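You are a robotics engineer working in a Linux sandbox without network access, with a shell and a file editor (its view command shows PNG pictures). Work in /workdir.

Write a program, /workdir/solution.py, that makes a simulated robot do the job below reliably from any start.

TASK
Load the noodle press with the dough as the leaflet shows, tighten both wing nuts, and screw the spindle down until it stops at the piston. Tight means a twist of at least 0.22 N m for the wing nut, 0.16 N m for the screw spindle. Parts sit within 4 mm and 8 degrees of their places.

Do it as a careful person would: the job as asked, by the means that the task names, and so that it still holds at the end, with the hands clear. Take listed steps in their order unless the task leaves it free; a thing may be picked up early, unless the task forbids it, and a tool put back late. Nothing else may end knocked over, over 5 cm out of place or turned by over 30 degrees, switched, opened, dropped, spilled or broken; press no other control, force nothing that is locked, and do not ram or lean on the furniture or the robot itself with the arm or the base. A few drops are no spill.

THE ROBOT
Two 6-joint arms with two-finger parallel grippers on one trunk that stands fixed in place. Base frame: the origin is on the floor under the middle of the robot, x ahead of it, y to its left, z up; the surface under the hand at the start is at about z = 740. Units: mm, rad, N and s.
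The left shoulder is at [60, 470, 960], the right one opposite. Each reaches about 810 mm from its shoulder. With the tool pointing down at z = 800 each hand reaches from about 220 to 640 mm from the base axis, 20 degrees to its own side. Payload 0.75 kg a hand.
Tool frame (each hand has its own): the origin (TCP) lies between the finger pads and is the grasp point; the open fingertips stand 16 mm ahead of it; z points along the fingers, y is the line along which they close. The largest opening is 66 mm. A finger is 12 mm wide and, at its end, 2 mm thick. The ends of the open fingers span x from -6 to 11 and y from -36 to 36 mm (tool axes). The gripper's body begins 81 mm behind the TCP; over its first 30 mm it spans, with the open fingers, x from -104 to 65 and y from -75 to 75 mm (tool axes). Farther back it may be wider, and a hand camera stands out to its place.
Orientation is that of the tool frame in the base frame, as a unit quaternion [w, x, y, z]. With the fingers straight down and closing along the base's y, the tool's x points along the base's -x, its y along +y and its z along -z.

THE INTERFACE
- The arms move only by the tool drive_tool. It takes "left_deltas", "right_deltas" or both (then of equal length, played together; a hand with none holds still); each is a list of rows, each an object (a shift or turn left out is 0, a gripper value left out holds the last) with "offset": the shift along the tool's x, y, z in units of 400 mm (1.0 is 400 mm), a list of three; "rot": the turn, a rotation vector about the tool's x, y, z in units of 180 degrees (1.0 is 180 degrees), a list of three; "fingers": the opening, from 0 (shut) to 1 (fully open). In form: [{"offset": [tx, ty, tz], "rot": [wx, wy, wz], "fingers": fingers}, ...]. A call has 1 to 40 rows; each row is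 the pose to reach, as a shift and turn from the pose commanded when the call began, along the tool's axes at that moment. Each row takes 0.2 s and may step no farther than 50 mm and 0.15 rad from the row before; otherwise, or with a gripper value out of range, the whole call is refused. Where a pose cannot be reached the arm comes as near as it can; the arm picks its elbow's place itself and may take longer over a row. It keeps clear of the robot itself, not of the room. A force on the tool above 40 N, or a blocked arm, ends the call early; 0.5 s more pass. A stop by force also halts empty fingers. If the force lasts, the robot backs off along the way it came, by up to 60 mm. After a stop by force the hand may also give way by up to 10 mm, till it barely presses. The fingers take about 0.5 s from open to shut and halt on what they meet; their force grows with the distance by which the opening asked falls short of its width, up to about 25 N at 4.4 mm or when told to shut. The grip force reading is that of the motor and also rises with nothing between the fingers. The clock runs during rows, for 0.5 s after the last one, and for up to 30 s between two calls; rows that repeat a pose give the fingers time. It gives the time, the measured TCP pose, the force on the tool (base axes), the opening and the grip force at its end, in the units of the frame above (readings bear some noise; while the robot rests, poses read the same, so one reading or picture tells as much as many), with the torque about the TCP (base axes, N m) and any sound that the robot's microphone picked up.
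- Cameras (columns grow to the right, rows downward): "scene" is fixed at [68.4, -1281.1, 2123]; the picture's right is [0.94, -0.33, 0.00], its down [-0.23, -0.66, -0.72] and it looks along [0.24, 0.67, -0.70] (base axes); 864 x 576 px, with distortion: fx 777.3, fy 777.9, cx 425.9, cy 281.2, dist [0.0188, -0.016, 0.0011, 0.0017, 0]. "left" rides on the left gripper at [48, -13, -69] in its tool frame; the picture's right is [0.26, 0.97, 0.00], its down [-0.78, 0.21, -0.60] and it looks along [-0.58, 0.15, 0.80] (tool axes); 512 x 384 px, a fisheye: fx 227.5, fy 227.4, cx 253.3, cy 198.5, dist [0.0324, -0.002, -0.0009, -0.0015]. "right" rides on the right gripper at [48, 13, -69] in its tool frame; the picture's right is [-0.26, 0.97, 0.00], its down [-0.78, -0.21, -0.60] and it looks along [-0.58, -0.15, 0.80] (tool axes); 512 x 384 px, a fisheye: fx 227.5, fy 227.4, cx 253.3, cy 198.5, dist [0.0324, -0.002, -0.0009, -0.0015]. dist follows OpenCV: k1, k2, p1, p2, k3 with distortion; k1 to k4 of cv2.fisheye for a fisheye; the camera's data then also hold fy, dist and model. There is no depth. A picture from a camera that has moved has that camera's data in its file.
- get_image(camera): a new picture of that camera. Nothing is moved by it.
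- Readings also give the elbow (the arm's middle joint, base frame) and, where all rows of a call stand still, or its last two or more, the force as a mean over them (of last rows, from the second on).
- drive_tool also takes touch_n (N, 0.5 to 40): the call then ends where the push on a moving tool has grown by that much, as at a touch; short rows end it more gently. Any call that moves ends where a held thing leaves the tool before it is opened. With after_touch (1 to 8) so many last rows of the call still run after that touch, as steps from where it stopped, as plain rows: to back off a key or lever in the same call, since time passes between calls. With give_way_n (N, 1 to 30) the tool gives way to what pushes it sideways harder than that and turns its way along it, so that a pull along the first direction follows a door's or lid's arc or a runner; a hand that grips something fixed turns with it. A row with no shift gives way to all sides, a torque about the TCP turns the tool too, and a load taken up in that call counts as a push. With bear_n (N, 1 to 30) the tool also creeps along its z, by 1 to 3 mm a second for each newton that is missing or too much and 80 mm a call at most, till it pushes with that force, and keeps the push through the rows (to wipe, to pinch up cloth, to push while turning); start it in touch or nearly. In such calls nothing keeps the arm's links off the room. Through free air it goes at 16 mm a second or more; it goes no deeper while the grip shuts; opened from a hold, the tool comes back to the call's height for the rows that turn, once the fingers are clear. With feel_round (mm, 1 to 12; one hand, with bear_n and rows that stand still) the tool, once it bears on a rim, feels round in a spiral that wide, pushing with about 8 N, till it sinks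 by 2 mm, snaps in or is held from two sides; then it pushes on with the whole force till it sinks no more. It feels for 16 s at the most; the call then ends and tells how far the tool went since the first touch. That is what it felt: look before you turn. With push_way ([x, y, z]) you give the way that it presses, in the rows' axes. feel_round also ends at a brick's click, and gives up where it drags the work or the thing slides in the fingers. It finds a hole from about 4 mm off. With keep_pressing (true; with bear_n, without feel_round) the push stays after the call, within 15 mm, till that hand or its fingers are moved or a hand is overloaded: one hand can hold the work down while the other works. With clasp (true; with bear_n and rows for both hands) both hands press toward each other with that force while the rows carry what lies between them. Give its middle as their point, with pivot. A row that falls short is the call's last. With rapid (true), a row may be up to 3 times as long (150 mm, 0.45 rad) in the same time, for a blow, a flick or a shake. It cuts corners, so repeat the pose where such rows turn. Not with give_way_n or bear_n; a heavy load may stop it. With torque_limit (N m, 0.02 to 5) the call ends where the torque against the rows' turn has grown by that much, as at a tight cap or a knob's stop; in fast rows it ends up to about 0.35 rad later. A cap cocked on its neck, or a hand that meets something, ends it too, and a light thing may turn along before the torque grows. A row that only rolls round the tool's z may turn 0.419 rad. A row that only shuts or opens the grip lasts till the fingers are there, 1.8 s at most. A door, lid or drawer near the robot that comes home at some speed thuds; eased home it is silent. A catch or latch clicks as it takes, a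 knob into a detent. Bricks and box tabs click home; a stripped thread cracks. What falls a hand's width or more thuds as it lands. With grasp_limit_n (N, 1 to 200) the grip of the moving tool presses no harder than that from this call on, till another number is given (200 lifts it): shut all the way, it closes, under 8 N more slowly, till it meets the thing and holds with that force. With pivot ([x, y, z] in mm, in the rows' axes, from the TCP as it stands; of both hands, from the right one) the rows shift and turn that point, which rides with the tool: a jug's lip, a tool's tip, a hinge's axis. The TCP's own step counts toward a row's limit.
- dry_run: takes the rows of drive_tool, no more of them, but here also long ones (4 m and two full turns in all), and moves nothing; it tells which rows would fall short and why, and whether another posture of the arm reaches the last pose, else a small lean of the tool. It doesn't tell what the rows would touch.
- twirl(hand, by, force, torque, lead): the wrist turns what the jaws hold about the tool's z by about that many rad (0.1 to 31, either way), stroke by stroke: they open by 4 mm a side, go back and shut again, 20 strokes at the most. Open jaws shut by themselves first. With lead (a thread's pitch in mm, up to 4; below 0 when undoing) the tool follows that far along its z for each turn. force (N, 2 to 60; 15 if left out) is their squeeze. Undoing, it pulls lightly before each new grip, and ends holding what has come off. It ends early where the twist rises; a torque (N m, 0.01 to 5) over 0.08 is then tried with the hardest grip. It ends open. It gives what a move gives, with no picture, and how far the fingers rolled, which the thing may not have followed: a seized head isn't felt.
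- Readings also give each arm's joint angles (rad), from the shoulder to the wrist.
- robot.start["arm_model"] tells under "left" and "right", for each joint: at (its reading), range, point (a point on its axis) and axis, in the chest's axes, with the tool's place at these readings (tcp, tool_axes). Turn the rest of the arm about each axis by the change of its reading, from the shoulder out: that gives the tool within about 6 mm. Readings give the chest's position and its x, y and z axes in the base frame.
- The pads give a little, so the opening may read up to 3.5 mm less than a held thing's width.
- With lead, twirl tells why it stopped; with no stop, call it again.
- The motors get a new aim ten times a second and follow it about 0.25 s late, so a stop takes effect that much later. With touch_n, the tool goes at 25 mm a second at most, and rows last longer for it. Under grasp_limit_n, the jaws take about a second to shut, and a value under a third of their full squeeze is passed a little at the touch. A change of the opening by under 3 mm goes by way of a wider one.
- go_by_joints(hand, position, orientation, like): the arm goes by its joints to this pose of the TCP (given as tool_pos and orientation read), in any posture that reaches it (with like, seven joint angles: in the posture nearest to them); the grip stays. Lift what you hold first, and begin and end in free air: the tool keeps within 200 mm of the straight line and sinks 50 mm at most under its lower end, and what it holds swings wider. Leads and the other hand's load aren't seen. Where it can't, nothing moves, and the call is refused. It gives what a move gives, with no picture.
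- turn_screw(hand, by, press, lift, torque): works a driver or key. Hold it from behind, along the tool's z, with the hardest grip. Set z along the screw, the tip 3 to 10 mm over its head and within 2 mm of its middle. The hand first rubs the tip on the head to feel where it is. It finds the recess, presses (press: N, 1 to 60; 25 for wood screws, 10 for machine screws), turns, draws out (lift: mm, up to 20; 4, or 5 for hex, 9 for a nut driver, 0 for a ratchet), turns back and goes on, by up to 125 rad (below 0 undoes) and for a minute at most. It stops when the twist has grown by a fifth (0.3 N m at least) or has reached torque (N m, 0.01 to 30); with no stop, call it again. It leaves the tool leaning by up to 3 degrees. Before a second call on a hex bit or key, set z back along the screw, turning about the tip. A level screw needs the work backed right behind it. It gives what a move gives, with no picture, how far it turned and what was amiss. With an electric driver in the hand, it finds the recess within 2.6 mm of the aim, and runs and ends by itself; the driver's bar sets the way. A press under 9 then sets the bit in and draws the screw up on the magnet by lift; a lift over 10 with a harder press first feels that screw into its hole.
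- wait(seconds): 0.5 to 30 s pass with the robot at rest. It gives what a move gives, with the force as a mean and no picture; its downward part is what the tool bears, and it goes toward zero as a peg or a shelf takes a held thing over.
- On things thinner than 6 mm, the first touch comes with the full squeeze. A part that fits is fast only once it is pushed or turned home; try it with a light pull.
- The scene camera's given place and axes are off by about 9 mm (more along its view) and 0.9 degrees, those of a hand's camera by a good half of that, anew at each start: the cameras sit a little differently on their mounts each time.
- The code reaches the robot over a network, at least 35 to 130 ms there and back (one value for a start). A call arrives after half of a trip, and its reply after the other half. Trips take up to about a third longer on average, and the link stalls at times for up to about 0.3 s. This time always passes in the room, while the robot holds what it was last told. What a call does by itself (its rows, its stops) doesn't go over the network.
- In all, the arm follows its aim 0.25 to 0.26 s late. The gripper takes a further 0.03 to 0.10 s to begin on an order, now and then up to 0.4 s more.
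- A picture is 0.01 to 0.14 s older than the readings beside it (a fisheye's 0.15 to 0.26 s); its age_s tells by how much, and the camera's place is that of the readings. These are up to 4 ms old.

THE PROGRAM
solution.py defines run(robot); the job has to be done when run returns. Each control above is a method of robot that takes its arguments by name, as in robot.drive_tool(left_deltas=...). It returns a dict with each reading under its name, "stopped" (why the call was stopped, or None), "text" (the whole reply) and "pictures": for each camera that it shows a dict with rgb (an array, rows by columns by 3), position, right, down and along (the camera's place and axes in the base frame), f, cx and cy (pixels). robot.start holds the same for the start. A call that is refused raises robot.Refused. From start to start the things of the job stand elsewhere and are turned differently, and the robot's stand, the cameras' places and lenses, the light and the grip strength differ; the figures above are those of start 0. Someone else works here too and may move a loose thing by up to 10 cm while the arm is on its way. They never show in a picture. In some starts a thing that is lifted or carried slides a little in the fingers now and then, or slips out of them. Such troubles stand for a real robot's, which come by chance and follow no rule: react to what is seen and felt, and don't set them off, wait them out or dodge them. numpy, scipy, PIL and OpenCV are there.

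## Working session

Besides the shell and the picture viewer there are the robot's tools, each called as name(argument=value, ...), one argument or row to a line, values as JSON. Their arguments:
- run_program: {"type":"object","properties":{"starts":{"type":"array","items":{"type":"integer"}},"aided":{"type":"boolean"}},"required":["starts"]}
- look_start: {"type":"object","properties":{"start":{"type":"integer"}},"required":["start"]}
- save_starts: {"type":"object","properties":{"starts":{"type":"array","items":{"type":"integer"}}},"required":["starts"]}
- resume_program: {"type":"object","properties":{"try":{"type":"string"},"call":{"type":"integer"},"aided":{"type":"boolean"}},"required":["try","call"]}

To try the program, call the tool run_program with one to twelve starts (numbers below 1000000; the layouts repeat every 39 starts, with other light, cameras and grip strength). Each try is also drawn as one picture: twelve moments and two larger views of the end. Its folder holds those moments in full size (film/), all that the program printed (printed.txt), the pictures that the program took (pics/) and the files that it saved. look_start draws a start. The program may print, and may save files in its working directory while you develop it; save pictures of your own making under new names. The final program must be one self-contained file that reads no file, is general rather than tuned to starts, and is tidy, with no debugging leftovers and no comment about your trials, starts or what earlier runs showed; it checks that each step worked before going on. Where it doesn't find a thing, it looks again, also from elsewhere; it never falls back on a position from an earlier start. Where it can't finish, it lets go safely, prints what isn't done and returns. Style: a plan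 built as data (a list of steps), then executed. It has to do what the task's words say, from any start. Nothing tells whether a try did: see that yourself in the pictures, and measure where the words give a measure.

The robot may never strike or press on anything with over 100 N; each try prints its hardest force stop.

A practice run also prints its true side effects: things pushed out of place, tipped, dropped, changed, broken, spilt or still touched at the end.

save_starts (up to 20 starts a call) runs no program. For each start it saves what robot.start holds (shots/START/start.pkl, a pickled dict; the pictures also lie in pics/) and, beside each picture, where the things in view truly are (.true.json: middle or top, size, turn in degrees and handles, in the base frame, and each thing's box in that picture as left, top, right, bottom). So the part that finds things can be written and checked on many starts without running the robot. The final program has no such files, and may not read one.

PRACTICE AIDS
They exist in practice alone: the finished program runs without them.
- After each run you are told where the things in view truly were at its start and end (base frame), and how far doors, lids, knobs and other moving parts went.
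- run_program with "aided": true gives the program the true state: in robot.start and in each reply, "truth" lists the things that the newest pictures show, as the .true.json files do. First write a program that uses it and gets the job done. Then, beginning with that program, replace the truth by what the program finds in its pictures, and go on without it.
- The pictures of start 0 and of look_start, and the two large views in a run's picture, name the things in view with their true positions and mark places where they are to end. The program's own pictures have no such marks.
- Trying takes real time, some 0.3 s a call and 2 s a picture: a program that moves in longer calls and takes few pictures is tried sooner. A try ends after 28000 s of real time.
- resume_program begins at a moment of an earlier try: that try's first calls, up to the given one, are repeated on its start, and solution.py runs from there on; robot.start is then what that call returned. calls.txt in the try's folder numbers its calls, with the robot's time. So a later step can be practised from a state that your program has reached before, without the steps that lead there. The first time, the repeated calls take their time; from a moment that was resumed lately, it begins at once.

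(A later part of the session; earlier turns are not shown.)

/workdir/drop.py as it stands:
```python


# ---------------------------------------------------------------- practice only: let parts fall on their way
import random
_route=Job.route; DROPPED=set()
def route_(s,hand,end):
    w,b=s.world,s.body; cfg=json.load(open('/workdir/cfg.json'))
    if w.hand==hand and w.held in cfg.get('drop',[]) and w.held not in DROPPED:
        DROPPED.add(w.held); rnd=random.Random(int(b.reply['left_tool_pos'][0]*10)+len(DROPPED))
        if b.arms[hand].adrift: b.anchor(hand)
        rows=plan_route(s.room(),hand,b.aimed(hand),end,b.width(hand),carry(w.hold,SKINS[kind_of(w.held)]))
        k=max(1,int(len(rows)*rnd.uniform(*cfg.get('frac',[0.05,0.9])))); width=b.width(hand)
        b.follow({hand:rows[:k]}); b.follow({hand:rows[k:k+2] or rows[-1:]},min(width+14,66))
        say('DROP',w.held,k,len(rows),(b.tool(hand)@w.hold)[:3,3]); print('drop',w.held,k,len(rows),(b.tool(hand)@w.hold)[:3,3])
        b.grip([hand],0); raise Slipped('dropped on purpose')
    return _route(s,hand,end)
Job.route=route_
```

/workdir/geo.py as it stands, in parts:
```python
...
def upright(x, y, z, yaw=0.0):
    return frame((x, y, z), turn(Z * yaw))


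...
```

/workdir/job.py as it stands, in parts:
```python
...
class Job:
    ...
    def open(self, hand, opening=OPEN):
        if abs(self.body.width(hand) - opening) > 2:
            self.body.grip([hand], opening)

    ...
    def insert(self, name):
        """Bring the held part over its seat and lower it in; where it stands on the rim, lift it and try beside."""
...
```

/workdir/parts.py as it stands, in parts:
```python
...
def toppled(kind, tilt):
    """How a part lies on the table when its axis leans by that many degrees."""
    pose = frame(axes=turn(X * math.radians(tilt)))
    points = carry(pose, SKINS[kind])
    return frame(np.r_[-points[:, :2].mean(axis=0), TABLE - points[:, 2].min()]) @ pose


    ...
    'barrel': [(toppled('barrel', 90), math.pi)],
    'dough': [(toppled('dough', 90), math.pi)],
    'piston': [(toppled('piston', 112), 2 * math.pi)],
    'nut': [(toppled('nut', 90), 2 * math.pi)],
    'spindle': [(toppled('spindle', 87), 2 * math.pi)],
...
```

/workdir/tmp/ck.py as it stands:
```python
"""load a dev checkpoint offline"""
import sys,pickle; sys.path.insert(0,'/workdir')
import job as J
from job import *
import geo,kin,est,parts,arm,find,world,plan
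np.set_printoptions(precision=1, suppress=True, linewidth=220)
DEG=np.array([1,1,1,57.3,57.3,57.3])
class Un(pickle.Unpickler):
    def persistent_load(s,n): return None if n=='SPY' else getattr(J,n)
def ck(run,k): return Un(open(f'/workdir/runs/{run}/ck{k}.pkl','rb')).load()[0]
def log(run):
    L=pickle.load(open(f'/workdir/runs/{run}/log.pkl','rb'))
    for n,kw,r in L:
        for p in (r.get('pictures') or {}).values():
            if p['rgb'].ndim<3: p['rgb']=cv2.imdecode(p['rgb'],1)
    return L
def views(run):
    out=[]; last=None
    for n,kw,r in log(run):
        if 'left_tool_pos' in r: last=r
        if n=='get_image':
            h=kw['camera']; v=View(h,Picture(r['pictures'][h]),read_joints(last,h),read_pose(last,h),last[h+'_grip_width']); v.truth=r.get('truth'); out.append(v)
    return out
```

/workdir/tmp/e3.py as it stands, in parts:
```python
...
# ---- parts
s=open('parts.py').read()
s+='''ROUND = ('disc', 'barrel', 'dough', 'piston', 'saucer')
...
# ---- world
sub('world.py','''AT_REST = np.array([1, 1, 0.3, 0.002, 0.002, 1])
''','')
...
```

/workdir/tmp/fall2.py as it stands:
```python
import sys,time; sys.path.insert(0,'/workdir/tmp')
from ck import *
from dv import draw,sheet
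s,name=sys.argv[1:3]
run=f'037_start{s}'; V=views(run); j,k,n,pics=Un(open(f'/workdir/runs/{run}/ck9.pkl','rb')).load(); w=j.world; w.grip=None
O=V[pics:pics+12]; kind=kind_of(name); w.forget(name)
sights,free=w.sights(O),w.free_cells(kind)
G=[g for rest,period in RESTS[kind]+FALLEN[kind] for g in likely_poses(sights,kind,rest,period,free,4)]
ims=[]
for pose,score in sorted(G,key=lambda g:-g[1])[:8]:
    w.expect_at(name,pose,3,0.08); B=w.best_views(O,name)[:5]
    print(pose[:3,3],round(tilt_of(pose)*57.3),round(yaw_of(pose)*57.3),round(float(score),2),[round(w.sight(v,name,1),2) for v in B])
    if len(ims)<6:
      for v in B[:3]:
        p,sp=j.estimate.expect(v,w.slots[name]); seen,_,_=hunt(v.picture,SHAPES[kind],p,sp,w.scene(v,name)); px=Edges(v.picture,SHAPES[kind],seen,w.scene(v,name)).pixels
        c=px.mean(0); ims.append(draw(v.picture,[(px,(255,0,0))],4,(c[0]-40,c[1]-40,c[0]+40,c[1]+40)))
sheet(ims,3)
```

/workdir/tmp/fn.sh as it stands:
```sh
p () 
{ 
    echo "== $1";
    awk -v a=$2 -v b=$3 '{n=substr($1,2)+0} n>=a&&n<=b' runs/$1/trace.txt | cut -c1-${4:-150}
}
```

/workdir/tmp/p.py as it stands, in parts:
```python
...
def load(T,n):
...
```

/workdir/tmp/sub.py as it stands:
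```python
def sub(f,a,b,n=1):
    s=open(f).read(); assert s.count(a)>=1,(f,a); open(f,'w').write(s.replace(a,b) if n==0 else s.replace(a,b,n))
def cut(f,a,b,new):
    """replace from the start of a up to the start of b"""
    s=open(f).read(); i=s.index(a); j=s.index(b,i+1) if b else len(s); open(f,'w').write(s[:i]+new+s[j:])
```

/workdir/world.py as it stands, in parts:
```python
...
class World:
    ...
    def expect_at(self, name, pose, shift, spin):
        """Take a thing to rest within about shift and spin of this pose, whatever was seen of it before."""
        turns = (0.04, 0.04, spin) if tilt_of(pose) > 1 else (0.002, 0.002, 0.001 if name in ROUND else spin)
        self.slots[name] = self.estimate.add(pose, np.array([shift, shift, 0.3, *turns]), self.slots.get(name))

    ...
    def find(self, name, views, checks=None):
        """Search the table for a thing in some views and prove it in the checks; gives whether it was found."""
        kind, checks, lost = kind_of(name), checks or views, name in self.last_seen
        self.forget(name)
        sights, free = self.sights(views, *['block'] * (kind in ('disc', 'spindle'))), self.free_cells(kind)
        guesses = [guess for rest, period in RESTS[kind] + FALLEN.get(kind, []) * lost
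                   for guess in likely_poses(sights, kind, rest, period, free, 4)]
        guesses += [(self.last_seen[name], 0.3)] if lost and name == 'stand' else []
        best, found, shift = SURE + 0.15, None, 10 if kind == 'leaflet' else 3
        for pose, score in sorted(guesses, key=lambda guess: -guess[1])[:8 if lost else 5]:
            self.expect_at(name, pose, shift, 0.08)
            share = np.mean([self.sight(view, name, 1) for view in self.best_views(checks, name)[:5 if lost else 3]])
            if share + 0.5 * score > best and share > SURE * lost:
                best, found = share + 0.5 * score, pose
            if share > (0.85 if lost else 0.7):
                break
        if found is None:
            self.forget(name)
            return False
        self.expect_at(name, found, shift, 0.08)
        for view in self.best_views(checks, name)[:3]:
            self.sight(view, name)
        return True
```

View /workdir/tmp/m.png

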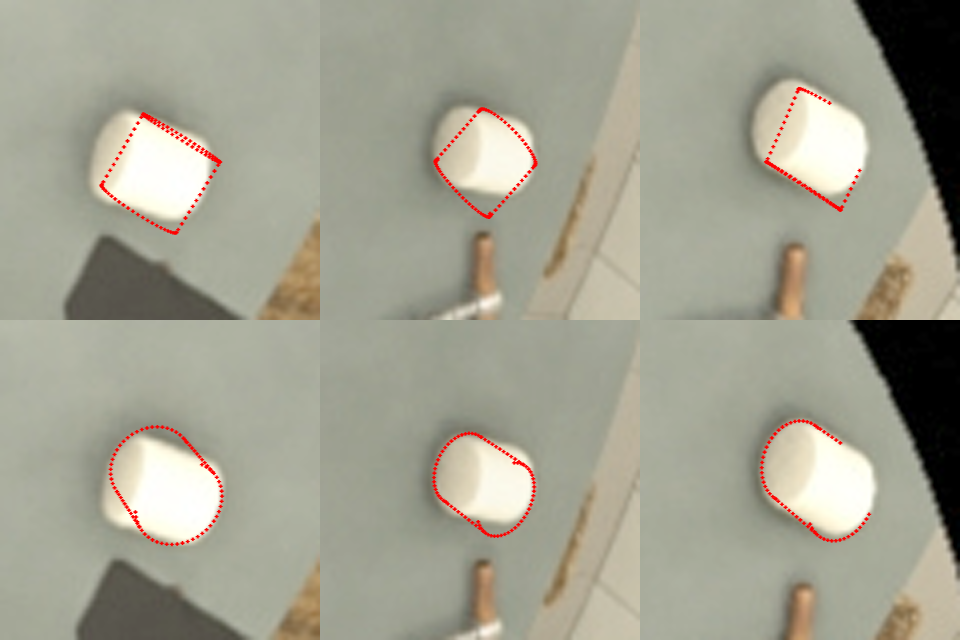

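```bash
cd /workdir && python3 - <<'E'
import sys; sys.path.insert(0,'tmp')
from sub import sub
sub('parts.py',"""    'dough': [(toppled('dough', 90), math.pi)],""","""    'dough': [(upright(0, 0, 0, k * math.pi / 8) @ toppled('dough', 90), 0) for k in range(8)],""")
sub('world.py',"[:8 if lost else 5]:","[:12 if lost else 5]:")
E
python3 tmp/fall.py 40 76 | grep dough | grep -v ==;  python3 tmp/fall2.py 73 "nut 1"
```

```text
   dough [395.9 537.6 762. ] tilt 90 [0.89, 0.69, 0.96, 0.96, 0.96] l8/-35 l9/-35 6s
   dough [478.8 544.9 761.4] tilt 92 [0.85, 0.77, 0.98, 0.97, 0.96] l8/-35 l9/-35 5s
[ 500.86 -413.1   749.9 ] 90 115 0.44 [0.7, 0.63, 0.78, 0.59, 0.56]
[ 333.69 -385.38  749.9 ] 90 57 0.44 [0.39, 0.43, 0.49, 0.56, 0.55]
[ 516. -396.  740.] 0 86 0.43 [0.33, 0.41, 0.4, 0.45, 0.47]
[ 344. -388.  740.] 0 86 0.42 [0.27, 0.33, 0.34, 0.42, 0.54]
[508.86 502.9  749.9 ] 90 115 0.41 [0.34, 0.32, 0.28, 0.36, 0.34]
[492.67 558.19 749.9 ] 90 143 0.35 [0.28, 0.36, 0.48, 0.53, 0.48]
[516. 504. 740.] 0 115 0.34 [0.32, 0.38, 0.35, 0.37, 0.36]
[ 752. -648.  740.] 0 115 0.34 [0.3, 0.09, 0.17, 0.38, 0.12]
```

View /workdir/tmp/m.png

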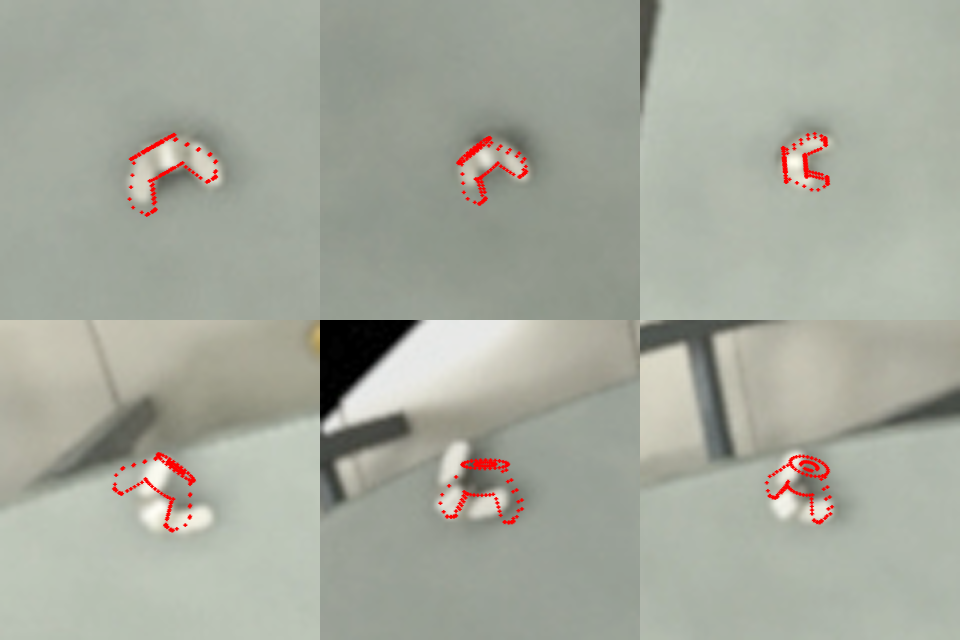

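```bash
cd /workdir && python3 - <<'E'
import sys; sys.path.insert(0,'tmp')
from sub import sub
sub('parts.py',"""    'nut': [(toppled('nut', 90), 2 * math.pi)],""","""    'nut': [(upright(0, 0, 0, k * math.pi / 6) @ toppled('nut', 90), 0) for k in range(12)],""")
sub('world.py',"[:12 if lost else 5]:","[:16 if lost else 5]:")
sub('world.py',"turns = (0.04, 0.04, spin) if","turns = (0.07, 0.07, spin) if")
E
(python3 tmp/fall.py 40 > tmp/pa.txt 2>&1 & python3 tmp/fall.py 73 76 > tmp/pb.txt 2>&1; wait); cat tmp/pa.txt tmp/pb.txt | grep -v == ; ./mkd.sh debug.py drop.py
```

```text
   nut 1 [ 386.1 -396.2  749.9] tilt 94 [0.81, 0.76, 0.84, 0.37, 0.44] r5/0 r6/-0 9s
   nut 2 [ 457.5 -300.6  749.9] tilt 89 [0.71, 0.61, 0.65, 0.62, 0.59] NONE r2/0 10s
   piston [ 361.3 -260.5  763.7] tilt 112 [0.78, 0.86, 0.85, 0.72, 0.96] r-4/-63 r4/-63 5s
   dough [395.8 537.6 762.2] tilt 89 [0.89, 0.67, 0.95, 0.96, 0.98] l8/-35 l9/-35 7s
   disc [513.3 412.9 742. ] tilt 0 [0.85, 0.97, 0.86, 0.97, 0.93] l-1/-42 l8/0 2s
   spindle [498.2 581.2 748.7] tilt 88 [0.7, 0.6, 0.76, 0.7, 0.67] l5/-0 l5/-0 6s
   barrel [346.1 193.1 766.4] tilt 91 [0.84, 0.9, 0.81, 0.83, 0.88] l-2/-42 l7/-49 4s
   nut 1 [ 516.8 -403.1  749.9] tilt 87 [0.76, 0.75, 0.65, 0.6, 0.64] r2/0 r5/0 9s
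   nut 2 [ 339.3 -396.   749.9] tilt 94 [0.8, 0.72, 0.88, 0.57, 0.83] r6/-0 r6/-0 10s
   piston [393.9 520.7 761.2] tilt 119 [0.19, 0.21, 0.4, 0.52, 0.49] l-4/-70 l4/-70 5s
   dough not found 8s
   disc [601.  273.4 742. ] tilt 0 [0.67, 0.71, 0.88, 0.65, 0.76] l-3/-42 l2/7 4s
   spindle [494.2 542.3 752. ] tilt 84 [0.68, 0.67, 0.72, 0.69, 0.7] l8/-0 l8/-0 6s
   barrel not found 4s
   nut 1 [ 631.9 -493.6  751.9] tilt 0 [0.65, 0.83, 0.66, 0.65, 0.55] NONE r11/0 9s
   nut 2 [ 379.8 -404.6  749.9] tilt 93 [0.82, 0.67, 0.37, 0.7, 0.48] r7/-0 r7/-0 9s
   piston [ 363.4 -262.6  763.8] tilt 110 [0.75, 0.82, 0.83, 0.92, 0.92] r-3/-56 r5/70 4s
   dough [479.1 545.9 760.2] tilt 95 [0.89, 0.78, 0.99, 0.97, 0.97] l9/-28 l9/-28 5s
   disc [356.4 534.7 742. ] tilt 0 [0.91, 0.54, 0.97, 0.94, 0.96] l-1/-42 l8/0 2s
   spindle not found 5s
   barrel [357.9 251.9 767.3] tilt 89 [0.89, 0.83, 0.91, 0.91, 0.83] l2/-28 l9/-28 3s
```

run_program(
  starts=[78,79,80,81,82,83,55,66],
  aided=true,
)

```text
start 78: the program ran to its end; ended at 279 s after 131 calls; force stops 0; side effects: press dough on the floor; picture: runs/038_start78/film.png
truly, at the start (base frame, mm): noodle disc middle [627.0, 275.0, 782.0], turned 66.0 degrees; press barrel middle [388.0, 220.0, 775.0], turned 83.0 degrees; rice dough roll middle [346.0, 27.0, 762.0], turned 26.0 degrees; piston middle [423.0, -141.0, 762.0], turned -70.0 degrees; bridge bar middle [435.0, -387.0, 750.0], turned 45.0 degrees; wing nut middle [460.0, -259.0, 752.0], turned 53.0 degrees; wing nut middle [620.0, -210.0, 752.0], turned 143.0 degrees; screw spindle middle [603.0, 220.0, 786.0], turned -24.0 degrees; press stand middle [544.0, 20.0, 844.0], turned -90.0 degrees; steel saucer middle [420.0, 340.0, 745.0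], turned 90.0 degrees; parts block middle [615.0, 247.0, 760.0], turned -114.0 degrees
truly, at the end (base frame, mm): noodle disc middle [521.0, 20.0, 825.0], turned 142.0 degrees; press barrel middle [520.0, 20.0, 862.0], turned 136.0 degrees; piston middle [423.0, -141.0, 762.0], turned -70.0 degrees; bridge bar middle [435.0, -387.0, 750.0], turned 45.0 degrees; wing nut middle [460.0, -259.0, 752.0], turned 53.0 degrees; wing nut middle [620.0, -210.0, 752.0], turned 143.0 degrees; screw spindle middle [603.0, 220.0, 786.0], turned -24.0 degrees; steel saucer middle [420.0, 340.0, 745.0], turned 90.0 degrees; parts block middle [615.0, 247.0, 760.0], turned -114.0 degrees
drop barrel 6 23 [441.6 141.5 998.7]
  #66 trouble: dropped on purpose
  #97 trouble: the dough is not where it was
  #130 trouble: there is no room to take hold of the dough
  #130 trouble: there is no room to take hold of the dough
  #130 trouble: there is no room to take hold of the dough
  #130 trouble: there is no room to take hold of the dough
  #130 trouble: there is no room to take hold of the dough
FAILED put the dough into the barrel there is no room to take hold of the dough
0@0 1@4 2@33 3@53 4@92 end@131 t279 cpu49 pics49

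start 79: the program ran to its end; ended at 249 s after 130 calls; force stops 0; side effects: none; picture: runs/038_start79/film.png
truly, at the start (base frame, mm): noodle disc middle [487.0, 247.0, 782.0], turned 130.0 degrees; press barrel middle [327.0, 129.0, 775.0], turned 129.0 degrees; rice dough roll middle [341.0, 29.0, 762.0], turned -78.0 degrees; piston middle [392.0, -277.0, 762.0], turned -158.0 degrees; bridge bar middle [508.0, -220.0, 750.0], turned 95.0 degrees; wing nut middle [389.0, -364.0, 752.0], turned -179.0 degrees; wing nut middle [539.0, -337.0, 752.0], turned 48.0 degrees; screw spindle middle [525.0, 201.0, 786.0], turned 40.0 degrees; press stand middle [494.0, 20.0, 844.0], turned -90.0 degrees; leaflet middle [719.0, -281.0, 873.0], turned -84.0 degrees; parts block middle [506.0, 224.0, 760.0], turned -50.0 degrees; steel saucer middle [370.0, 340.0, 745.0], turned 90.0 degrees
truly, at the end (base frame, mm): press barrel middle [470.0, 20.0, 862.0], turned 135.0 degrees; rice dough roll middle [471.0, 22.0, 849.0], turned -58.0 degrees; piston middle [392.0, -277.0, 762.0], turned -158.0 degrees; bridge bar middle [508.0, -220.0, 750.0], turned 95.0 degrees; wing nut middle [389.0, -364.0, 752.0], turned -179.0 degrees; wing nut middle [539.0, -337.0, 752.0], turned 48.0 degrees; screw spindle middle [525.0, 201.0, 786.0], turned 40.0 degrees; press stand middle [494.0, 20.0, 844.0], turned -90.0 degrees; parts block middle [506.0, 224.0, 760.0], turned -50.0 degrees; steel saucer middle [370.0, 340.0, 745.0], turned 90.0 degrees
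drop barrel 1 12 [345.3 109.9 829.5]
  #66 trouble: dropped on purpose
drop dough 1 10 [355.5  18.2 832.2]
  #102 trouble: dropped on purpose
0@0 1@4 2@33 3@52 4@90 end@130 t249 cpu41 pics47

start 80: the program ran to its end; ended at 197 s after 86 calls; force stops 0; side effects: none; picture: runs/038_start80/film.png
truly, at the start (base frame, mm): noodle disc middle [570.0, 303.0, 782.0], turned 62.0 degrees; press barrel middle [413.0, 220.0, 775.0], turned -110.0 degrees; rice dough roll middle [399.0, 147.0, 762.0], turned -94.0 degrees; piston middle [406.0, -92.0, 762.0], turned 101.0 degrees; bridge bar middle [503.0, -269.0, 750.0], turned -60.0 degrees; wing nut middle [337.0, -368.0, 752.0], turned -71.0 degrees; wing nut middle [418.0, -337.0, 752.0], turned 36.0 degrees; screw spindle middle [542.0, 250.0, 786.0], turned -28.0 degrees; press stand middle [544.0, 20.0, 844.0], turned -90.0 degrees; steel saucer middle [420.0, 340.0, 745.0], turned 90.0 degrees
truly, at the end (base frame, mm): noodle disc middle [520.0, 20.0, 825.0], turned 171.0 degrees; press barrel middle [758.0, 121.0, 767.0], turned -14.0 degrees; rice dough roll middle [360.0, 116.0, 762.0], turned -53.0 degrees; piston middle [406.0, -92.0, 762.0], turned 101.0 degrees; bridge bar middle [503.0, -269.0, 750.0], turned -60.0 degrees; wing nut middle [337.0, -368.0, 752.0], turned -71.0 degrees; wing nut middle [418.0, -337.0, 752.0], turned 36.0 degrees; screw spindle middle [543.0, 252.0, 786.0], turned -28.0 degrees; steel saucer middle [420.0, 340.0, 745.0], turned 90.0 degrees; parts block middle [559.0, 278.0, 760.0], turned -118.0 degrees
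  #58 trouble: the barrel is not where it was
drop barrel 6 23 [ 428.6  140.7 1001.1]
  #75 trouble: dropped on purpose
  #83 trouble: there is no room to take hold of the barrel
  #84 trouble: there is no room to take hold of the barrel
  #85 trouble: there is no room to take hold of the barrel
  #85 trouble: there is no room to take hold of the barrel
FAILED stand the barrel on the disc there is no room to take hold of the barrel
0@0 1@4 2@33 3@53 end@86 t197 cpu38 pics30

start 81: the program ran to its end; ended at 297 s after 148 calls; force stops 0; side effects: none; picture: runs/038_start81/film.png
truly, at the start (base frame, mm): noodle disc middle [539.0, 385.0, 782.0], turned 100.0 degrees; press barrel middle [467.0, 226.0, 775.0], turned 136.0 degrees; rice dough roll middle [570.0, 233.0, 762.0], turned -19.0 degrees; piston middle [350.0, -127.0, 762.0], turned -49.0 degrees; bridge bar middle [424.0, -136.0, 750.0], turned -98.0 degrees; wing nut middle [336.0, -247.0, 752.0], turned -180.0 degrees; wing nut middle [399.0, -320.0, 752.0], turned -151.0 degrees; screw spindle middle [549.0, 326.0, 786.0], turned 10.0 degrees; press stand middle [544.0, 70.0, 844.0], turned -90.0 degrees; steel saucer middle [420.0, 390.0, 745.0], turned 90.0 degrees; parts block middle [544.0, 355.0, 760.0], turned -80.0 degrees
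truly, at the end (base frame, mm): press barrel middle [520.0, 70.0, 862.0], turned 116.0 degrees; rice dough roll middle [521.0, 72.0, 849.0], turned -15.0 degrees; piston middle [350.0, -127.0, 762.0], turned -49.0 degrees; bridge bar middle [424.0, -136.0, 750.0], turned -98.0 degrees; wing nut middle [336.0, -247.0, 752.0], turned -180.0 degrees; wing nut middle [399.0, -320.0, 752.0], turned -151.0 degrees; screw spindle middle [549.0, 326.0, 786.0], turned 10.0 degrees; press stand middle [544.0, 70.0, 844.0], turned -90.0 degrees; parts block middle [544.0, 355.0, 760.0], turned -80.0 degrees; leaflet middle [812.0, -80.0, 873.0], turned -80.0 degrees; steel saucer middle [420.0, 390.0, 745.0], turned 90.0 degrees
drop barrel 2 20 [507.8 192.8 865.2]
  #67 trouble: dropped on purpose
  #82 trouble: stopped in row 5 (left hand): the held thing left the tool; the commanded pose is now the measured one
drop dough 7 13 [539.1 126.  984.1]
  #118 trouble: dropped on purpose
0@0 1@4 2@33 3@53 4@107 end@148 t297 cpu43 pics52

start 82: the program ran to its end; ended at 272 s after 147 calls; force stops 0; side effects: none; picture: runs/038_start82/film.png
truly, at the start (base frame, mm): noodle disc middle [559.0, 244.0, 782.0], turned 63.0 degrees; press barrel middle [441.0, 329.0, 775.0], turned -95.0 degrees; rice dough roll middle [290.0, -57.0, 762.0], turned 172.0 degrees; piston middle [316.0, -261.0, 762.0], turned 74.0 degrees; bridge bar middle [461.0, -399.0, 750.0], turned 159.0 degrees; wing nut middle [515.0, -182.0, 752.0], turned -90.0 degrees; wing nut middle [362.0, -321.0, 752.0], turned 179.0 degrees; screw spindle middle [531.0, 190.0, 786.0], turned -27.0 degrees; press stand middle [444.0, -30.0, 844.0], turned -90.0 degrees; steel saucer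 middle [320.0, 290.0, 745.0], turned 90.0 degrees; parts block middle [545.0, 217.0, 760.0], turned -117.0 degrees; leaflet middle [673.0, -210.0, 873.0], turned -85.0 degrees
truly, at the end (base frame, mm): noodle disc middle [421.0, -30.0, 825.0], turned 171.0 degrees; press barrel middle [420.0, -31.0, 862.0], turned -127.0 degrees; rice dough roll middle [421.0, -31.0, 849.0], turned 156.0 degrees; piston middle [316.0, -261.0, 762.0], turned 74.0 degrees; bridge bar middle [461.0, -399.0, 750.0], turned 159.0 degrees; wing nut middle [515.0, -182.0, 752.0], turned -90.0 degrees; wing nut middle [362.0, -321.0, 752.0], turned 179.0 degrees; screw spindle middle [531.0, 190.0, 786.0], turned -27.0 degrees; press stand middle [444.0, -30.0, 844.0], turned -90.0 degrees; steel saucer middle [320.0, 290.0, 745.0], turned 90.0 degrees; leaflet middle [673.0, -210.0, 873.0], turned -85.0 degrees; parts block middle [545.0, 217.0, 760.0], turned -117.0 degrees
drop barrel 1 22 [463.1 298.6 831.6]
  #67 trouble: dropped on purpose
  #101 trouble: stopped in row 5 (right hand): the held thing left the tool; the commanded pose is now the measured one
drop dough 1 11 [314.  -56.5 835.3]
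  #122 trouble: dropped on purpose
0@0 1@4 2@33 3@53 4@91 end@147 t272 cpu42 pics51

start 83: the program ran to its end; ended at 344 s after 171 calls; force stops 0; side effects: none; picture: runs/038_start83/film.png
truly, at the start (base frame, mm): noodle disc middle [493.0, 342.0, 782.0], turned 113.0 degrees; press barrel middle [341.0, 63.0, 775.0], turned -8.0 degrees; rice dough roll middle [545.0, 449.0, 762.0], turned 86.0 degrees; piston middle [311.0, -89.0, 762.0], turned -38.0 degrees; bridge bar middle [595.0, -193.0, 750.0], turned 163.0 degrees; wing nut middle [435.0, -256.0, 752.0], turned 56.0 degrees; wing nut middle [351.0, -340.0, 752.0], turned -25.0 degrees; screw spindle middle [516.0, 287.0, 786.0], turned 23.0 degrees; press stand middle [494.0, 20.0, 844.0], turned -90.0 degrees; steel saucer middle [370.0, 340.0, 745.0], turned 90.0 degrees; parts block middle [504.0, 315.0, 760.0], turned -67.0 degrees
truly, at the end (base frame, mm): press barrel middle [471.0, 20.0, 862.0], turned -3.0 degrees; rice dough roll middle [700.0, 300.0, 762.0], turned 180.0 degrees; piston middle [311.0, -89.0, 762.0], turned -38.0 degrees; bridge bar middle [595.0, -193.0, 750.0], turned 163.0 degrees; wing nut middle [435.0, -256.0, 752.0], turned 56.0 degrees; wing nut middle [351.0, -340.0, 752.0], turned -25.0 degrees; screw spindle middle [516.0, 287.0, 786.0], turned 23.0 degrees; steel saucer middle [370.0, 340.0, 745.0], turned 90.0 degrees; parts block middle [504.0, 314.0, 760.0], turned -68.0 degrees
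  #42 trouble: stopped in row 5 (left hand): the held thing left the tool; the commanded pose is now the measured one
drop barrel 3 9 [398.1  31.1 878.9]
  #80 trouble: dropped on purpose
  #112 trouble: stopped in row 5 (left hand): the held thing left the tool; the commanded pose is now the measured one
drop dough 5 19 [579.8 293.6 896.9]
  #133 trouble: dropped on purpose
  #159 trouble: the dough is not where it was
  #168 trouble: there is no room to take hold of the dough
  #169 trouble: there is no room to take hold of the dough
  #170 trouble: there is no room to take hold of the dough
FAILED put the dough into the barrel there is no room to take hold of the dough
0@0 1@4 2@33 3@66 4@104 end@171 t344 cpu45 pics54

start 55: the program ran to its end; ended at 287 s after 154 calls; force stops 0; side effects: none; picture: runs/038_start55/film.png
truly, at the start (base frame, mm): noodle disc middle [550.0, 204.0, 782.0], turned 117.0 degrees; press barrel middle [343.0, -52.0, 775.0], turned 82.0 degrees; rice dough roll middle [333.0, 103.0, 762.0], turned 120.0 degrees; piston middle [327.0, -211.0, 762.0], turned 66.0 degrees; bridge bar middle [522.0, -355.0, 750.0], turned 117.0 degrees; wing nut middle [298.0, -321.0, 752.0], turned -8.0 degrees; wing nut middle [430.0, -317.0, 752.0], turned 55.0 degrees; screw spindle middle [576.0, 150.0, 786.0], turned 27.0 degrees; press stand middle [494.0, -80.0, 844.0], turned -90.0 degrees; steel saucer middle [370.0, 240.0, 745.0], turned 90.0 degrees; leaflet middle [747.0, -269.0, 873.0], turned -81.0 degrees; parts block middle [563.0, 177.0, 760.0], turned -63.0 degrees
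truly, at the end (base frame, mm): press barrel middle [470.0, -80.0, 862.0], turned -100.0 degrees; rice dough roll middle [470.0, -81.0, 849.0], turned 118.0 degrees; piston middle [327.0, -211.0, 762.0], turned 66.0 degrees; bridge bar middle [522.0, -355.0, 750.0], turned 117.0 degrees; wing nut middle [298.0, -321.0, 752.0], turned -8.0 degrees; wing nut middle [430.0, -317.0, 752.0], turned 55.0 degrees; screw spindle middle [576.0, 150.0, 786.0], turned 27.0 degrees; press stand middle [493.0, -85.0, 844.0], turned -104.0 degrees; steel saucer middle [370.0, 240.0, 745.0], turned 90.0 degrees; leaflet middle [747.0, -269.0, 873.0], turned -81.0 degrees; parts block middle [563.0, 177.0, 760.0], turned -63.0 degrees
drop barrel 4 27 [366.9 -48.2 853.1]
  #86 trouble: dropped on purpose
drop dough 2 12 [365.1  58.1 857.8]
  #124 trouble: dropped on purpose
0@0 1@4 2@33 3@72 4@110 end@154 t287 cpu41 pics51

start 66: the program ran to its end; ended at 317 s after 172 calls; force stops 0; side effects: none; picture: runs/038_start66/film.png
truly, at the start (base frame, mm): noodle disc middle [605.0, 245.0, 782.0], turned 61.0 degrees; press barrel middle [426.0, 99.0, 775.0], turned -38.0 degrees; rice dough roll middle [381.0, -83.0, 762.0], turned -74.0 degrees; piston middle [386.0, -173.0, 762.0], turned 121.0 degrees; bridge bar middle [552.0, -508.0, 750.0], turned 152.0 degrees; wing nut middle [372.0, -293.0, 752.0], turned 33.0 degrees; wing nut middle [452.0, -322.0, 752.0], turned 42.0 degrees; screw spindle middle [575.0, 193.0, 786.0], turned -29.0 degrees; press stand middle [544.0, -80.0, 844.0], turned -90.0 degrees; steel saucer middle [420.0, 240.0, 745.0], turned 90.0 degrees; parts block middle [590.0, 219.0, 760.0], turned -119.0 degrees
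truly, at the end (base frame, mm): noodle disc middle [521.0, -83.0, 825.0], turned 140.0 degrees; press barrel middle [521.0, -83.0, 862.0], turned -65.0 degrees; rice dough roll middle [522.0, -81.0, 849.0], turned -96.0 degrees; piston middle [386.0, -173.0, 762.0], turned 121.0 degrees; bridge bar middle [552.0, -508.0, 750.0], turned 152.0 degrees; wing nut middle [372.0, -293.0, 752.0], turned 33.0 degrees; wing nut middle [452.0, -322.0, 752.0], turned 42.0 degrees; screw spindle middle [575.0, 193.0, 786.0], turned -29.0 degrees; press stand middle [544.0, -88.0, 844.0], turned -103.0 degrees; steel saucer middle [420.0, 240.0, 745.0], turned 90.0 degrees; leaflet middle [794.0, -306.0, 873.0], turned -97.0 degrees; parts block middle [590.0, 219.0, 760.0], turned -119.0 degrees
drop barrel 3 11 [410.6  26.5 857.4]
  #89 trouble: dropped on purpose
drop dough 4 10 [457.5 -59.  906.1]
  #130 trouble: dropped on purpose
  #146 trouble: stopped in row 5 (right hand): the held thing left the tool; the commanded pose is now the measured one
0@0 1@4 2@33 3@74 4@118 end@172 t317 cpu43 pics55
```

```bash
cd /workdir && . tmp/fn.sh; p 038_start81 66 95 170; p 038_start82 95 112 170; p 038_start83 36 44 170;  p 038_start83 106 114 170; p 038_start66 130 160 170
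```

```text
== 038_start81
#67 t139 RECOVER dropped on purpose
#74 t155   sight barrel p26 0.77 [486.6 215.3] 0.0 d [-1.4 -0.7] TRUE [483.0, 216.0] z0.0 yaw136.0 tilt0
#74 t155   sight barrel p26 0.76 [486.6 215.2] -0.0 d [-0.  -0.1] TRUE [483.0, 216.0] z0.0 yaw136.0 tilt0
#74 t155   sight barrel p26 0.83 [486.8 215.1] -0.0 d [ 0.2 -0. ] TRUE [483.0, 216.0] z0.0 yaw136.0 tilt0
#74 t155  find barrel True
#74 t155  plan barrel left merit 9.6 lean -14 side 0 yaw 110
#76 t166   sight barrel p27 0.76 [486.7 215.6] 120.0 d [-0.   0.4] TRUE [483.0, 216.0] z0.0 yaw136.0 tilt0
#77 t168   alight hop30 [ 0.8  1.4 -0.4  0.2  0.   0.3] F [0.1, -1.1, 2.4]
#78 t168   sight barrel p28 0.62 [486.6 215.3] 120.0 d [-0.2 -0.3] TRUE [483.0, 216.0] z0.0 yaw136.0 tilt0
#79 t170   grip [(53.5, 33.0)] F [[-1.6, 0.5, 4.2]]
#80 t172 STOPPED stopped in row 5 (left hand): the held thing left the tool; the commanded pose is now the measured one
#82 t174 RECOVER stopped in row 5 (left hand): the held thing left the tool; the commanded pose is now the measured one
#90 t192   sight barrel p31 0.79 [484.1 215.8] 0.0 d [ 0.1 -0.2] TRUE [480.0, 217.0] z0.0 yaw136.0 tilt0
#90 t192   sight barrel p31 0.74 [484.6 215.9] 0.0 d [0.5 0.1] TRUE [480.0, 217.0] z0.0 yaw136.0 tilt0
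#90 t192   sight barrel p31 0.75 [484.9 215.9] 0.0 d [0.3 0. ] TRUE [480.0, 217.0] z0.0 yaw136.0 tilt0
#90 t192  find barrel True
#90 t192  plan barrel left merit 9.6 lean -14 side 0 yaw 110
#92 t202   sight barrel p32 0.77 [484.5 216.2] 120.0 d [-0.4  0.2] TRUE [480.0, 217.0] z0.0 yaw136.0 tilt0
#93 t205   alight hop30 [ 1.3  1.9  0.1  0.2 -0.1  0.2] F [0.0, 0.9, 2.0]
#94 t205   sight barrel p33 0.65 [484.4 216.4] 120.0 d [-0.1  0.3] TRUE [480.0, 217.0] z0.0 yaw136.0 tilt0
#95 t207   grip [(53.4, 33.0)] F [[-1.6, 0.6, 2.1]]
== 038_start82
#95 t194   sight dough p34 0.91 [288.3 -56.9] 45.0 d [-0.9  1.3] TRUE [290.0, -57.0] z0.0 yaw172.0 tilt0
#96 t197   alight hop30 [-0.3  1.8  1.5  0.5 -0.1  0.3] F [0.8, 1.6, 1.2]
#97 t197   sight dough p35 0.84 [288.2 -56.6] 45.0 d [-0.1  0.3] TRUE [290.0, -57.0] z0.0 yaw172.0 tilt0
#98 t199   grip [(42.9, 15.3)] F [[0.0, -0.2, 4.1]]
#99 t202 STOPPED stopped in row 5 (right hand): the held thing left the tool; the commanded pose is now the measured one
#101 t204 RECOVER stopped in row 5 (right hand): the held thing left the tool; the commanded pose is now the measured one
#109 t218   sight dough p38 0.97 [301.1 -69.1] -0.0 d [-2.9 -1.1] TRUE [302.0, -70.0] z0.0 yaw166.0 tilt0
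#109 t218   sight dough p38 0.94 [300.9 -70.1] 0.0 d [-0.2 -1. ] TRUE [302.0, -70.0] z0.0 yaw166.0 tilt0
#109 t218   sight dough p38 0.97 [301.1 -70.1] 0.0 d [0.2 0. ] TRUE [302.0, -70.0] z0.0 yaw166.0 tilt0
#109 t218  find dough True
#109 t218  plan dough right merit 10.7 lean 7 side 0 yaw 50
#112 t224   sight dough p39 0.93 [300.4 -70.1] 60.0 d [-0.7  0.1] TRUE [302.0, -70.0] z0.0 yaw166.0 tilt0
== 038_start83
#36 t83   sight disc p15 0.94 [491.9 344.5] 90.0 d [-0.6  1.7] TRUE [493.0, 342.0] z40.0 yaw113.0 tilt0
#37 t86   alight hop30 [-0.9 -0.8 -0.8 -0.   0.  -0.3] F [-4.7, 0.5, 2.4]
#38 t86   sight disc p16 0.94 [491.7 344.7] 90.0 d [-0.2  0.2] TRUE [493.0, 342.0] z40.0 yaw113.0 tilt0
#39 t88   grip [(51.7, 33.4)] F [[-2.5, 0.5, 2.1]]
#40 t90 STOPPED stopped in row 5 (left hand): the held thing left the tool; the commanded pose is now the measured one
#42 t92 RECOVER stopped in row 5 (left hand): the held thing left the tool; the commanded pose is now the measured one
== 038_start83
#106 t215   sight dough p39 0.95 [543.5 450.6] 165.0 d [-1.6 -0.7] TRUE [545.0, 449.0] z0.0 yaw86.0 tilt0
#107 t218   alight hop30 [0.3 1.  1.1 0.2 0.  0.2] F [1.7, -0.7, 1.9]
#108 t218   sight dough p40 0.70 [543.5 450.5] 165.0 d [-0.1 -0.2] TRUE [545.0, 449.0] z0.0 yaw86.0 tilt0
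#109 t220   grip [(42.9, 12.5)] F [[0.1, -1.0, 3.4]]
#110 t222 STOPPED stopped in row 5 (left hand): the held thing left the tool; the commanded pose is now the measured one
#112 t225 RECOVER stopped in row 5 (left hand): the held thing left the tool; the commanded pose is now the measured one
== 038_start66
#130 t243 RECOVER dropped on purpose
#137 t259   sight dough p43 0.95 [417.5 -62.1] 0.0 d [ 1.5 -2.1] TRUE [414.0, -67.0] z0.0 yaw-74.0 tilt0
#137 t259   sight dough p43 0.94 [417.3 -62.2] -0.0 d [-0.3 -0.1] TRUE [414.0, -67.0] z0.0 yaw-74.0 tilt0
#137 t259   sight dough p43 0.98 [417.2 -62.6] -0.0 d [-0.1 -0.4] TRUE [414.0, -67.0] z0.0 yaw-74.0 tilt0
#137 t259  find dough True
#137 t259  plan dough right merit 9.5 lean -21 side 0 yaw -100
#140 t268   sight dough p44 0.96 [417.8 -62.1] 135.0 d [0.6 0.5] TRUE [414.0, -67.0] z0.0 yaw-74.0 tilt0
#141 t271   alight hop30 [ 0.3 -0.6  1.8 -0.  -0.3 -0.6] F [1.1, 1.0, 2.5]
#142 t271   sight dough p45 0.91 [417.7 -62. ] 135.0 d [-0.   0.2] TRUE [414.0, -67.0] z0.0 yaw-74.0 tilt0
#143 t273   grip [(42.7, 14.8)] F [[-0.3, 0.3, 2.8]]
#144 t275 STOPPED stopped in row 5 (right hand): the held thing left the tool; the commanded pose is now the measured one
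#146 t278 RECOVER stopped in row 5 (right hand): the held thing left the tool; the commanded pose is now the measured one
#154 t293   sight dough p48 0.97 [411.4 -65.4] 0.0 d [-0.6 -1.4] TRUE [408.0, -70.0] z0.0 yaw-84.0 tilt0
#154 t293   sight dough p48 0.97 [411.4 -65.4] 0.0 d [ 0.  -0.1] TRUE [408.0, -70.0] z0.0 yaw-84.0 tilt0
#154 t293   sight dough p48 0.92 [411.5 -65.4] 0.0 d [0.1 0.1] TRUE [408.0, -70.0] z0.0 yaw-84.0 tilt0
#154 t293  find dough True
#154 t293  plan dough right merit 9.5 lean -21 side 0 yaw -100
#157 t299   sight dough p49 0.79 [411.9 -65.8] -105.0 d [ 0.4 -0.5] TRUE [408.0, -70.0] z0.0 yaw-84.0 tilt0
#158 t302   alight hop30 [ 0.7 -1.3  0.7 -0.  -0.1 -0.5] F [0.9, -0.2, 2.6]
#159 t302   sight dough p50 0.79 [412.  -65.7] -105.0 d [0.1 0.2] TRUE [408.0, -70.0] z0.0 yaw-84.0 tilt0
#160 t304   grip [(43.3, 13.6)] F [[-2.5, -1.9, 3.0]]
```

```bash
cd /workdir && . tmp/fn.sh; p 038_start83 133 171 170; p 038_start80 53 86 170; p 038_start78 66 130 170 | grep -E "find|plan|sight barrel|dough|RECOV"
```

```text
== 038_start83
#133 t266 RECOVER dropped on purpose
#140 t282   sight dough p49 0.92 [689.2 321.3] 6.5 d [5.1 2.3] TRUE [690.0, 300.0] z-8.0 yaw180.0 tilt90
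#140 t282   sight dough p49 0.90 [689.7 321.6] 6.3 d [0.5 0.4] TRUE [690.0, 300.0] z-8.0 yaw180.0 tilt90
#140 t282   sight dough p49 0.75 [689.9 321.9] 5.9 d [0.1 0.3] TRUE [690.0, 300.0] z-8.0 yaw180.0 tilt90
#140 t282  find dough True
#140 t282  plan dough left merit 7.6 lean -35 side 0 yaw 100
#143 t288   sight dough p50 0.48 [690.2 274.1] -141.0 d [-3.8 -7.2] TRUE [690.0, 300.0] z-8.0 yaw180.0 tilt90
#144 t290 TEXT left hand out of reach, approached as far as the arm can: row 4 (row 4: joint 2 at its end (1 is at the shoulder); short by 3.0 mm and 0.017 rad)
#144 t290   alight hop30 [-0.9  1.2 29.2 -0.3 -0.1  0.9] F [-11.8, 1.5, 2.5]
#145 t292   alight hop10 [-1.8  1.  27.7  0.3 -0.3  0.5] F [4.4, 0.4, 0.4]
#146 t294   alight hop10 [-2.9  0.4 27.6  0.1  0.1  0.5] F [-0.6, 0.5, 1.3]
#147 t296   alight hop10 [-3.3  0.1 27.4  0.1  0.2  0.2] F [-4.4, 1.2, 2.3]
#148 t298   alight hop10 [-2.8  0.1 27.7  0.2 -0.1  0.2] F [3.0, 0.1, 1.7]
#149 t300   alight hop10 [-5.1 -0.4 20.5 -0.   0.4  0.1] F [4.3, -0.3, -0.6]
#150 t300   sight dough p51 0.43 [690.  277.1] -155.4 d [-0.2  3.1] TRUE [690.0, 300.0] z-8.0 yaw180.0 tilt90
#151 t302 TEXT left hand out of reach, approached as far as the arm can: row 6 (row 6: joint 2 at its end (1 is at the shoulder); short by 4.0 mm and 0.0 rad)
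#151 t302   alight hop10 [-5.2  2.3 27.9  0.1  0.4  0.6] F [5.0, 0.7, 0.5]
#152 t304   alight hop10 [-7.2  3.2 25.5  0.3  1.2  1. ] F [-12.4, -0.1, 2.8]
#153 t306   alight hop10 [-7.1  3.4 26.5  0.5  1.   0.9] F [-10.5, 0.2, 2.1]
#154 t308   alight hop10 [-4.9  3.2 31.3  0.5  0.2  0.7] F [1.4, 0.0, 2.6]
#155 t310   alight hop10 [-7.4  3.1 26.2  0.6  1.   0.7] F [-12.3, 0.2, 1.8]
#156 t312   alight hop10 [-5.8  3.1 28.8  0.7  0.5  1.1] F [-0.9, 0.5, 2.9]
#157 t316   grip [(0.0, 7.1)] F [[9.6, 0.4, 2.7]]
#159 t318 RECOVER the dough is not where it was
#167 t334   sight dough p54 0.72 [698.5 323.1] 11.6 d [6.4 4.1] TRUE [700.0, 300.0] z-3.0 yaw180.0 tilt90
#167 t334   sight dough p54 0.94 [699.3 322.7] 6.3 d [ 0.7 -0.4] TRUE [700.0, 300.0] z-3.0 yaw180.0 tilt90
#167 t334   sight dough p54 0.90 [699.5 322.6] 6.3 d [ 0.2 -0.1] TRUE [700.0, 300.0] z-3.0 yaw180.0 tilt90
#167 t334  find dough True
#168 t337 RECOVER there is no room to take hold of the dough
#169 t338 RECOVER there is no room to take hold of the dough
#170 t340 RECOVER there is no room to take hold of the dough
#170 t340 FAILED there is no room to take hold of the dough
== 038_start80
#53 t116   sight stand p20 0.67 [524.3  20.3] -0.2 d [-0.1 -0.2] 
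#53 t116   rider disc p20 0.97  d [ 0.4  0.2  0.7 -0.  -0.1  0. ] [ 0.4  0.2 83.7] tilt 0.2 TRUE [520.0, 20.0] z83.0 yaw171.0 tilt0
#53 t116 STEP 3 stand the barrel on the disc
#53 t116  plan barrel left merit 5.8 lean -21 side 0 yaw 110
#57 t130   sight barrel p21 0.08 [419.2 221.6] 120.0 d [0. 0.] TRUE [360.0, 214.0] z0.0 yaw-108.0 tilt0
#57 t130   sight barrel p21 0.09 [419.2 221.6] 120.0 d [0. 0.] TRUE [360.0, 214.0] z0.0 yaw-108.0 tilt0
#58 t131 RECOVER the barrel is not where it was
#64 t147   sight barrel p24 0.87 [365.7 214.9] 0.0 d [-2.3  2.9] TRUE [360.0, 214.0] z0.0 yaw-108.0 tilt0
#64 t147   sight barrel p24 0.81 [365.9 215.1] 0.0 d [0.2 0.2] TRUE [360.0, 214.0] z0.0 yaw-108.0 tilt0
#64 t147   sight barrel p24 0.91 [366.  215.1] -0.0 d [ 0.1 -0. ] TRUE [360.0, 214.0] z0.0 yaw-108.0 tilt0
#64 t147  find barrel True
#64 t147  plan barrel left merit 5.8 lean -21 side 0 yaw 110
#66 t156   sight barrel p25 0.86 [365.8 215.5] 120.0 d [-0.2  0.5] TRUE [360.0, 214.0] z0.0 yaw-108.0 tilt0
#67 t159   alight hop30 [1.5 0.4 0.5 0.3 0.2 0.2] F [1.5, -0.7, 2.3]
#68 t159   sight barrel p26 0.79 [365.6 215.4] 120.0 d [-0.2 -0.1] TRUE [360.0, 214.0] z0.0 yaw-108.0 tilt0
#69 t161   grip [(53.3, 33.1)] F [[0.0, -1.0, 6.0]]
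#71 t163   held barrel p27 0.73 0.74 0.74  d [-0.6  0.6 -0.6 -0.1 -0.4 -0. ]  tilt 0.5 TRUE [358.0, 217.0] z33.0 yaw-107.0 tilt0
#73 t166 TEXT heard: thud, thud
#73 t166 DROP barrel 6 23 [ 428.6  140.7 1001.1]
#74 t167   grip [(0.1, 24.9)] F [[-3.2, 3.0, -1.9]]
#75 t168 RECOVER dropped on purpose
#82 t185   sight barrel p30 0.92 [755.2  88. ] 165.4 d [ 1.8 -1.2] TRUE [758.0, 121.0] z-5.0 yaw-14.0 tilt90
#82 t185   sight barrel p30 0.92 [755.1  87.7] 164.8 d [-0.1 -0.3] TRUE [758.0, 121.0] z-5.0 yaw-14.0 tilt90
#82 t185   sight barrel p30 0.00 [755.1  87.7] 164.8 d [0. 0.] TRUE [758.0, 121.0] z-5.0 yaw-14.0 tilt90
#82 t185  find barrel True
#83 t189 RECOVER there is no room to take hold of the barrel
#84 t190 RECOVER there is no room to take hold of the barrel
#85 t192 RECOVER there is no room to take hold of the barrel
#85 t192 RECOVER there is no room to take hold of the barrel
#85 t192 FAILED there is no room to take hold of the barrel
#66 t142 RECOVER dropped on purpose
#73 t158   sight barrel p26 0.90 [358.  -97.4] 156.7 d [ 0.  -1.5] TRUE [377.0, -64.0] z-11.0 yaw-24.0 tilt90
#73 t158   sight barrel p26 0.86 [358.7 -97.8] 156.9 d [ 0.7 -0.4] TRUE [377.0, -64.0] z-11.0 yaw-24.0 tilt90
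#73 t158   sight barrel p26 0.00 [358.7 -97.8] 156.9 d [0. 0.] TRUE [377.0, -64.0] z-11.0 yaw-24.0 tilt90
#73 t158  find barrel True
#73 t158  plan barrel right merit 4.9 lean -77 side 0 yaw -180
#76 t169   sight barrel p27 0.70 [383.8 -31.9] 77.5 d [-2.2  1.8] TRUE [377.0, -64.0] z-11.0 yaw-24.0 tilt90
#79 t174   sight barrel p28 0.66 [383.6 -31.6] 75.9 d [-0.2  0.2] TRUE [377.0, -64.0] z-11.0 yaw-24.0 tilt90
#92 t192 STEP 4 put the dough into the barrel
#92 t192  plan dough left merit 8.4 lean -35 side 0 yaw 100
#96 t206   sight dough p34 0.00 [341.4  24.6] 105.0 d [0. 0.] TRUE [448.0, -438.0] z-749.0 yaw-138.0 tilt90
#96 t206   sight dough p34 0.09 [341.4  24.6] 105.0 d [0. 0.] TRUE [448.0, -438.0] z-749.0 yaw-138.0 tilt90
#97 t207 RECOVER the dough is not where it was
#104 t224  find dough False
#130 t268   sight dough p49 0.51 [ 740.3 -108.4] 108.2 d [ 3.2 -0.6] TRUE [448.0, -438.0] z-749.0 yaw-138.0 tilt90
#130 t268   sight dough p49 0.35 [ 740.3 -108.4] 108.2 d [0. 0.] TRUE [448.0, -438.0] z-749.0 yaw-138.0 tilt90
#130 t268   sight dough p49 0.38 [ 740.3 -108.4] 108.2 d [0. 0.] TRUE [448.0, -438.0] z-749.0 yaw-138.0 tilt90
#130 t268  find dough True
#130 t268 RECOVER there is no room to take hold of the dough
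#130 t268 RECOVER there is no room to take hold of the dough
#130 t268 RECOVER there is no room to take hold of the dough
#130 t268 RECOVER there is no room to take hold of the dough
#130 t268 RECOVER there is no room to take hold of the dough
#130 t268 FAILED there is no room to take hold of the dough
```

```bash
cd /workdir && python3 - <<'E'
import pickle
s=pickle.load(open('shots/0/start.pkl','rb'))
m=s['arm_model']['left']
print(m.keys() if isinstance(m,dict) else len(m))
for j in (m['joints'] if isinstance(m,dict) and 'joints' in m else []): print(j)
E
sed -n 1,200p runs/038_start83/calls.txt | sed -n 143,146p | cut -c1-200; python3 - <<'E'
import sys; sys.path.insert(0,'/workdir/tmp')
from ck import *
L=pickle.load(open('/workdir/runs/038_start83/log.pkl','rb'))
for k in (142,144,145,146,149): print(k,L[k][0],L[k][2].get('left_joint angles'),L[k][2].get('left_tool_pos'))
E
```

```text
dict_keys(['at', 'range', 'point', 'axis', 'slides', 'tcp', 'tool_axes'])
143 288.2 s get_image
144 289.9 s drive_tool
145 291.8 s drive_tool
146 293.8 s drive_tool
142 drive_tool [0.023, 1.162, 0.0, 0.733, 0.906, 1.127, -1.957] [685.9, 313.9, 796.8]
144 drive_tool [0.051, 1.23, 0.0, 0.539, 0.759, 1.244, -1.854] [684.7, 308.3, 797.2]
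145 drive_tool [0.052, 1.227, 0.0, 0.548, 0.752, 1.241, -1.864] [683.8, 308.1, 795.7]
146 drive_tool [0.052, 1.227, 0.0, 0.55, 0.754, 1.246, -1.859] [682.7, 307.5, 795.6]
149 drive_tool [0.052, 1.236, 0.0, 0.555, 0.757, 1.243, -1.869] [680.4, 306.8, 788.4]
```

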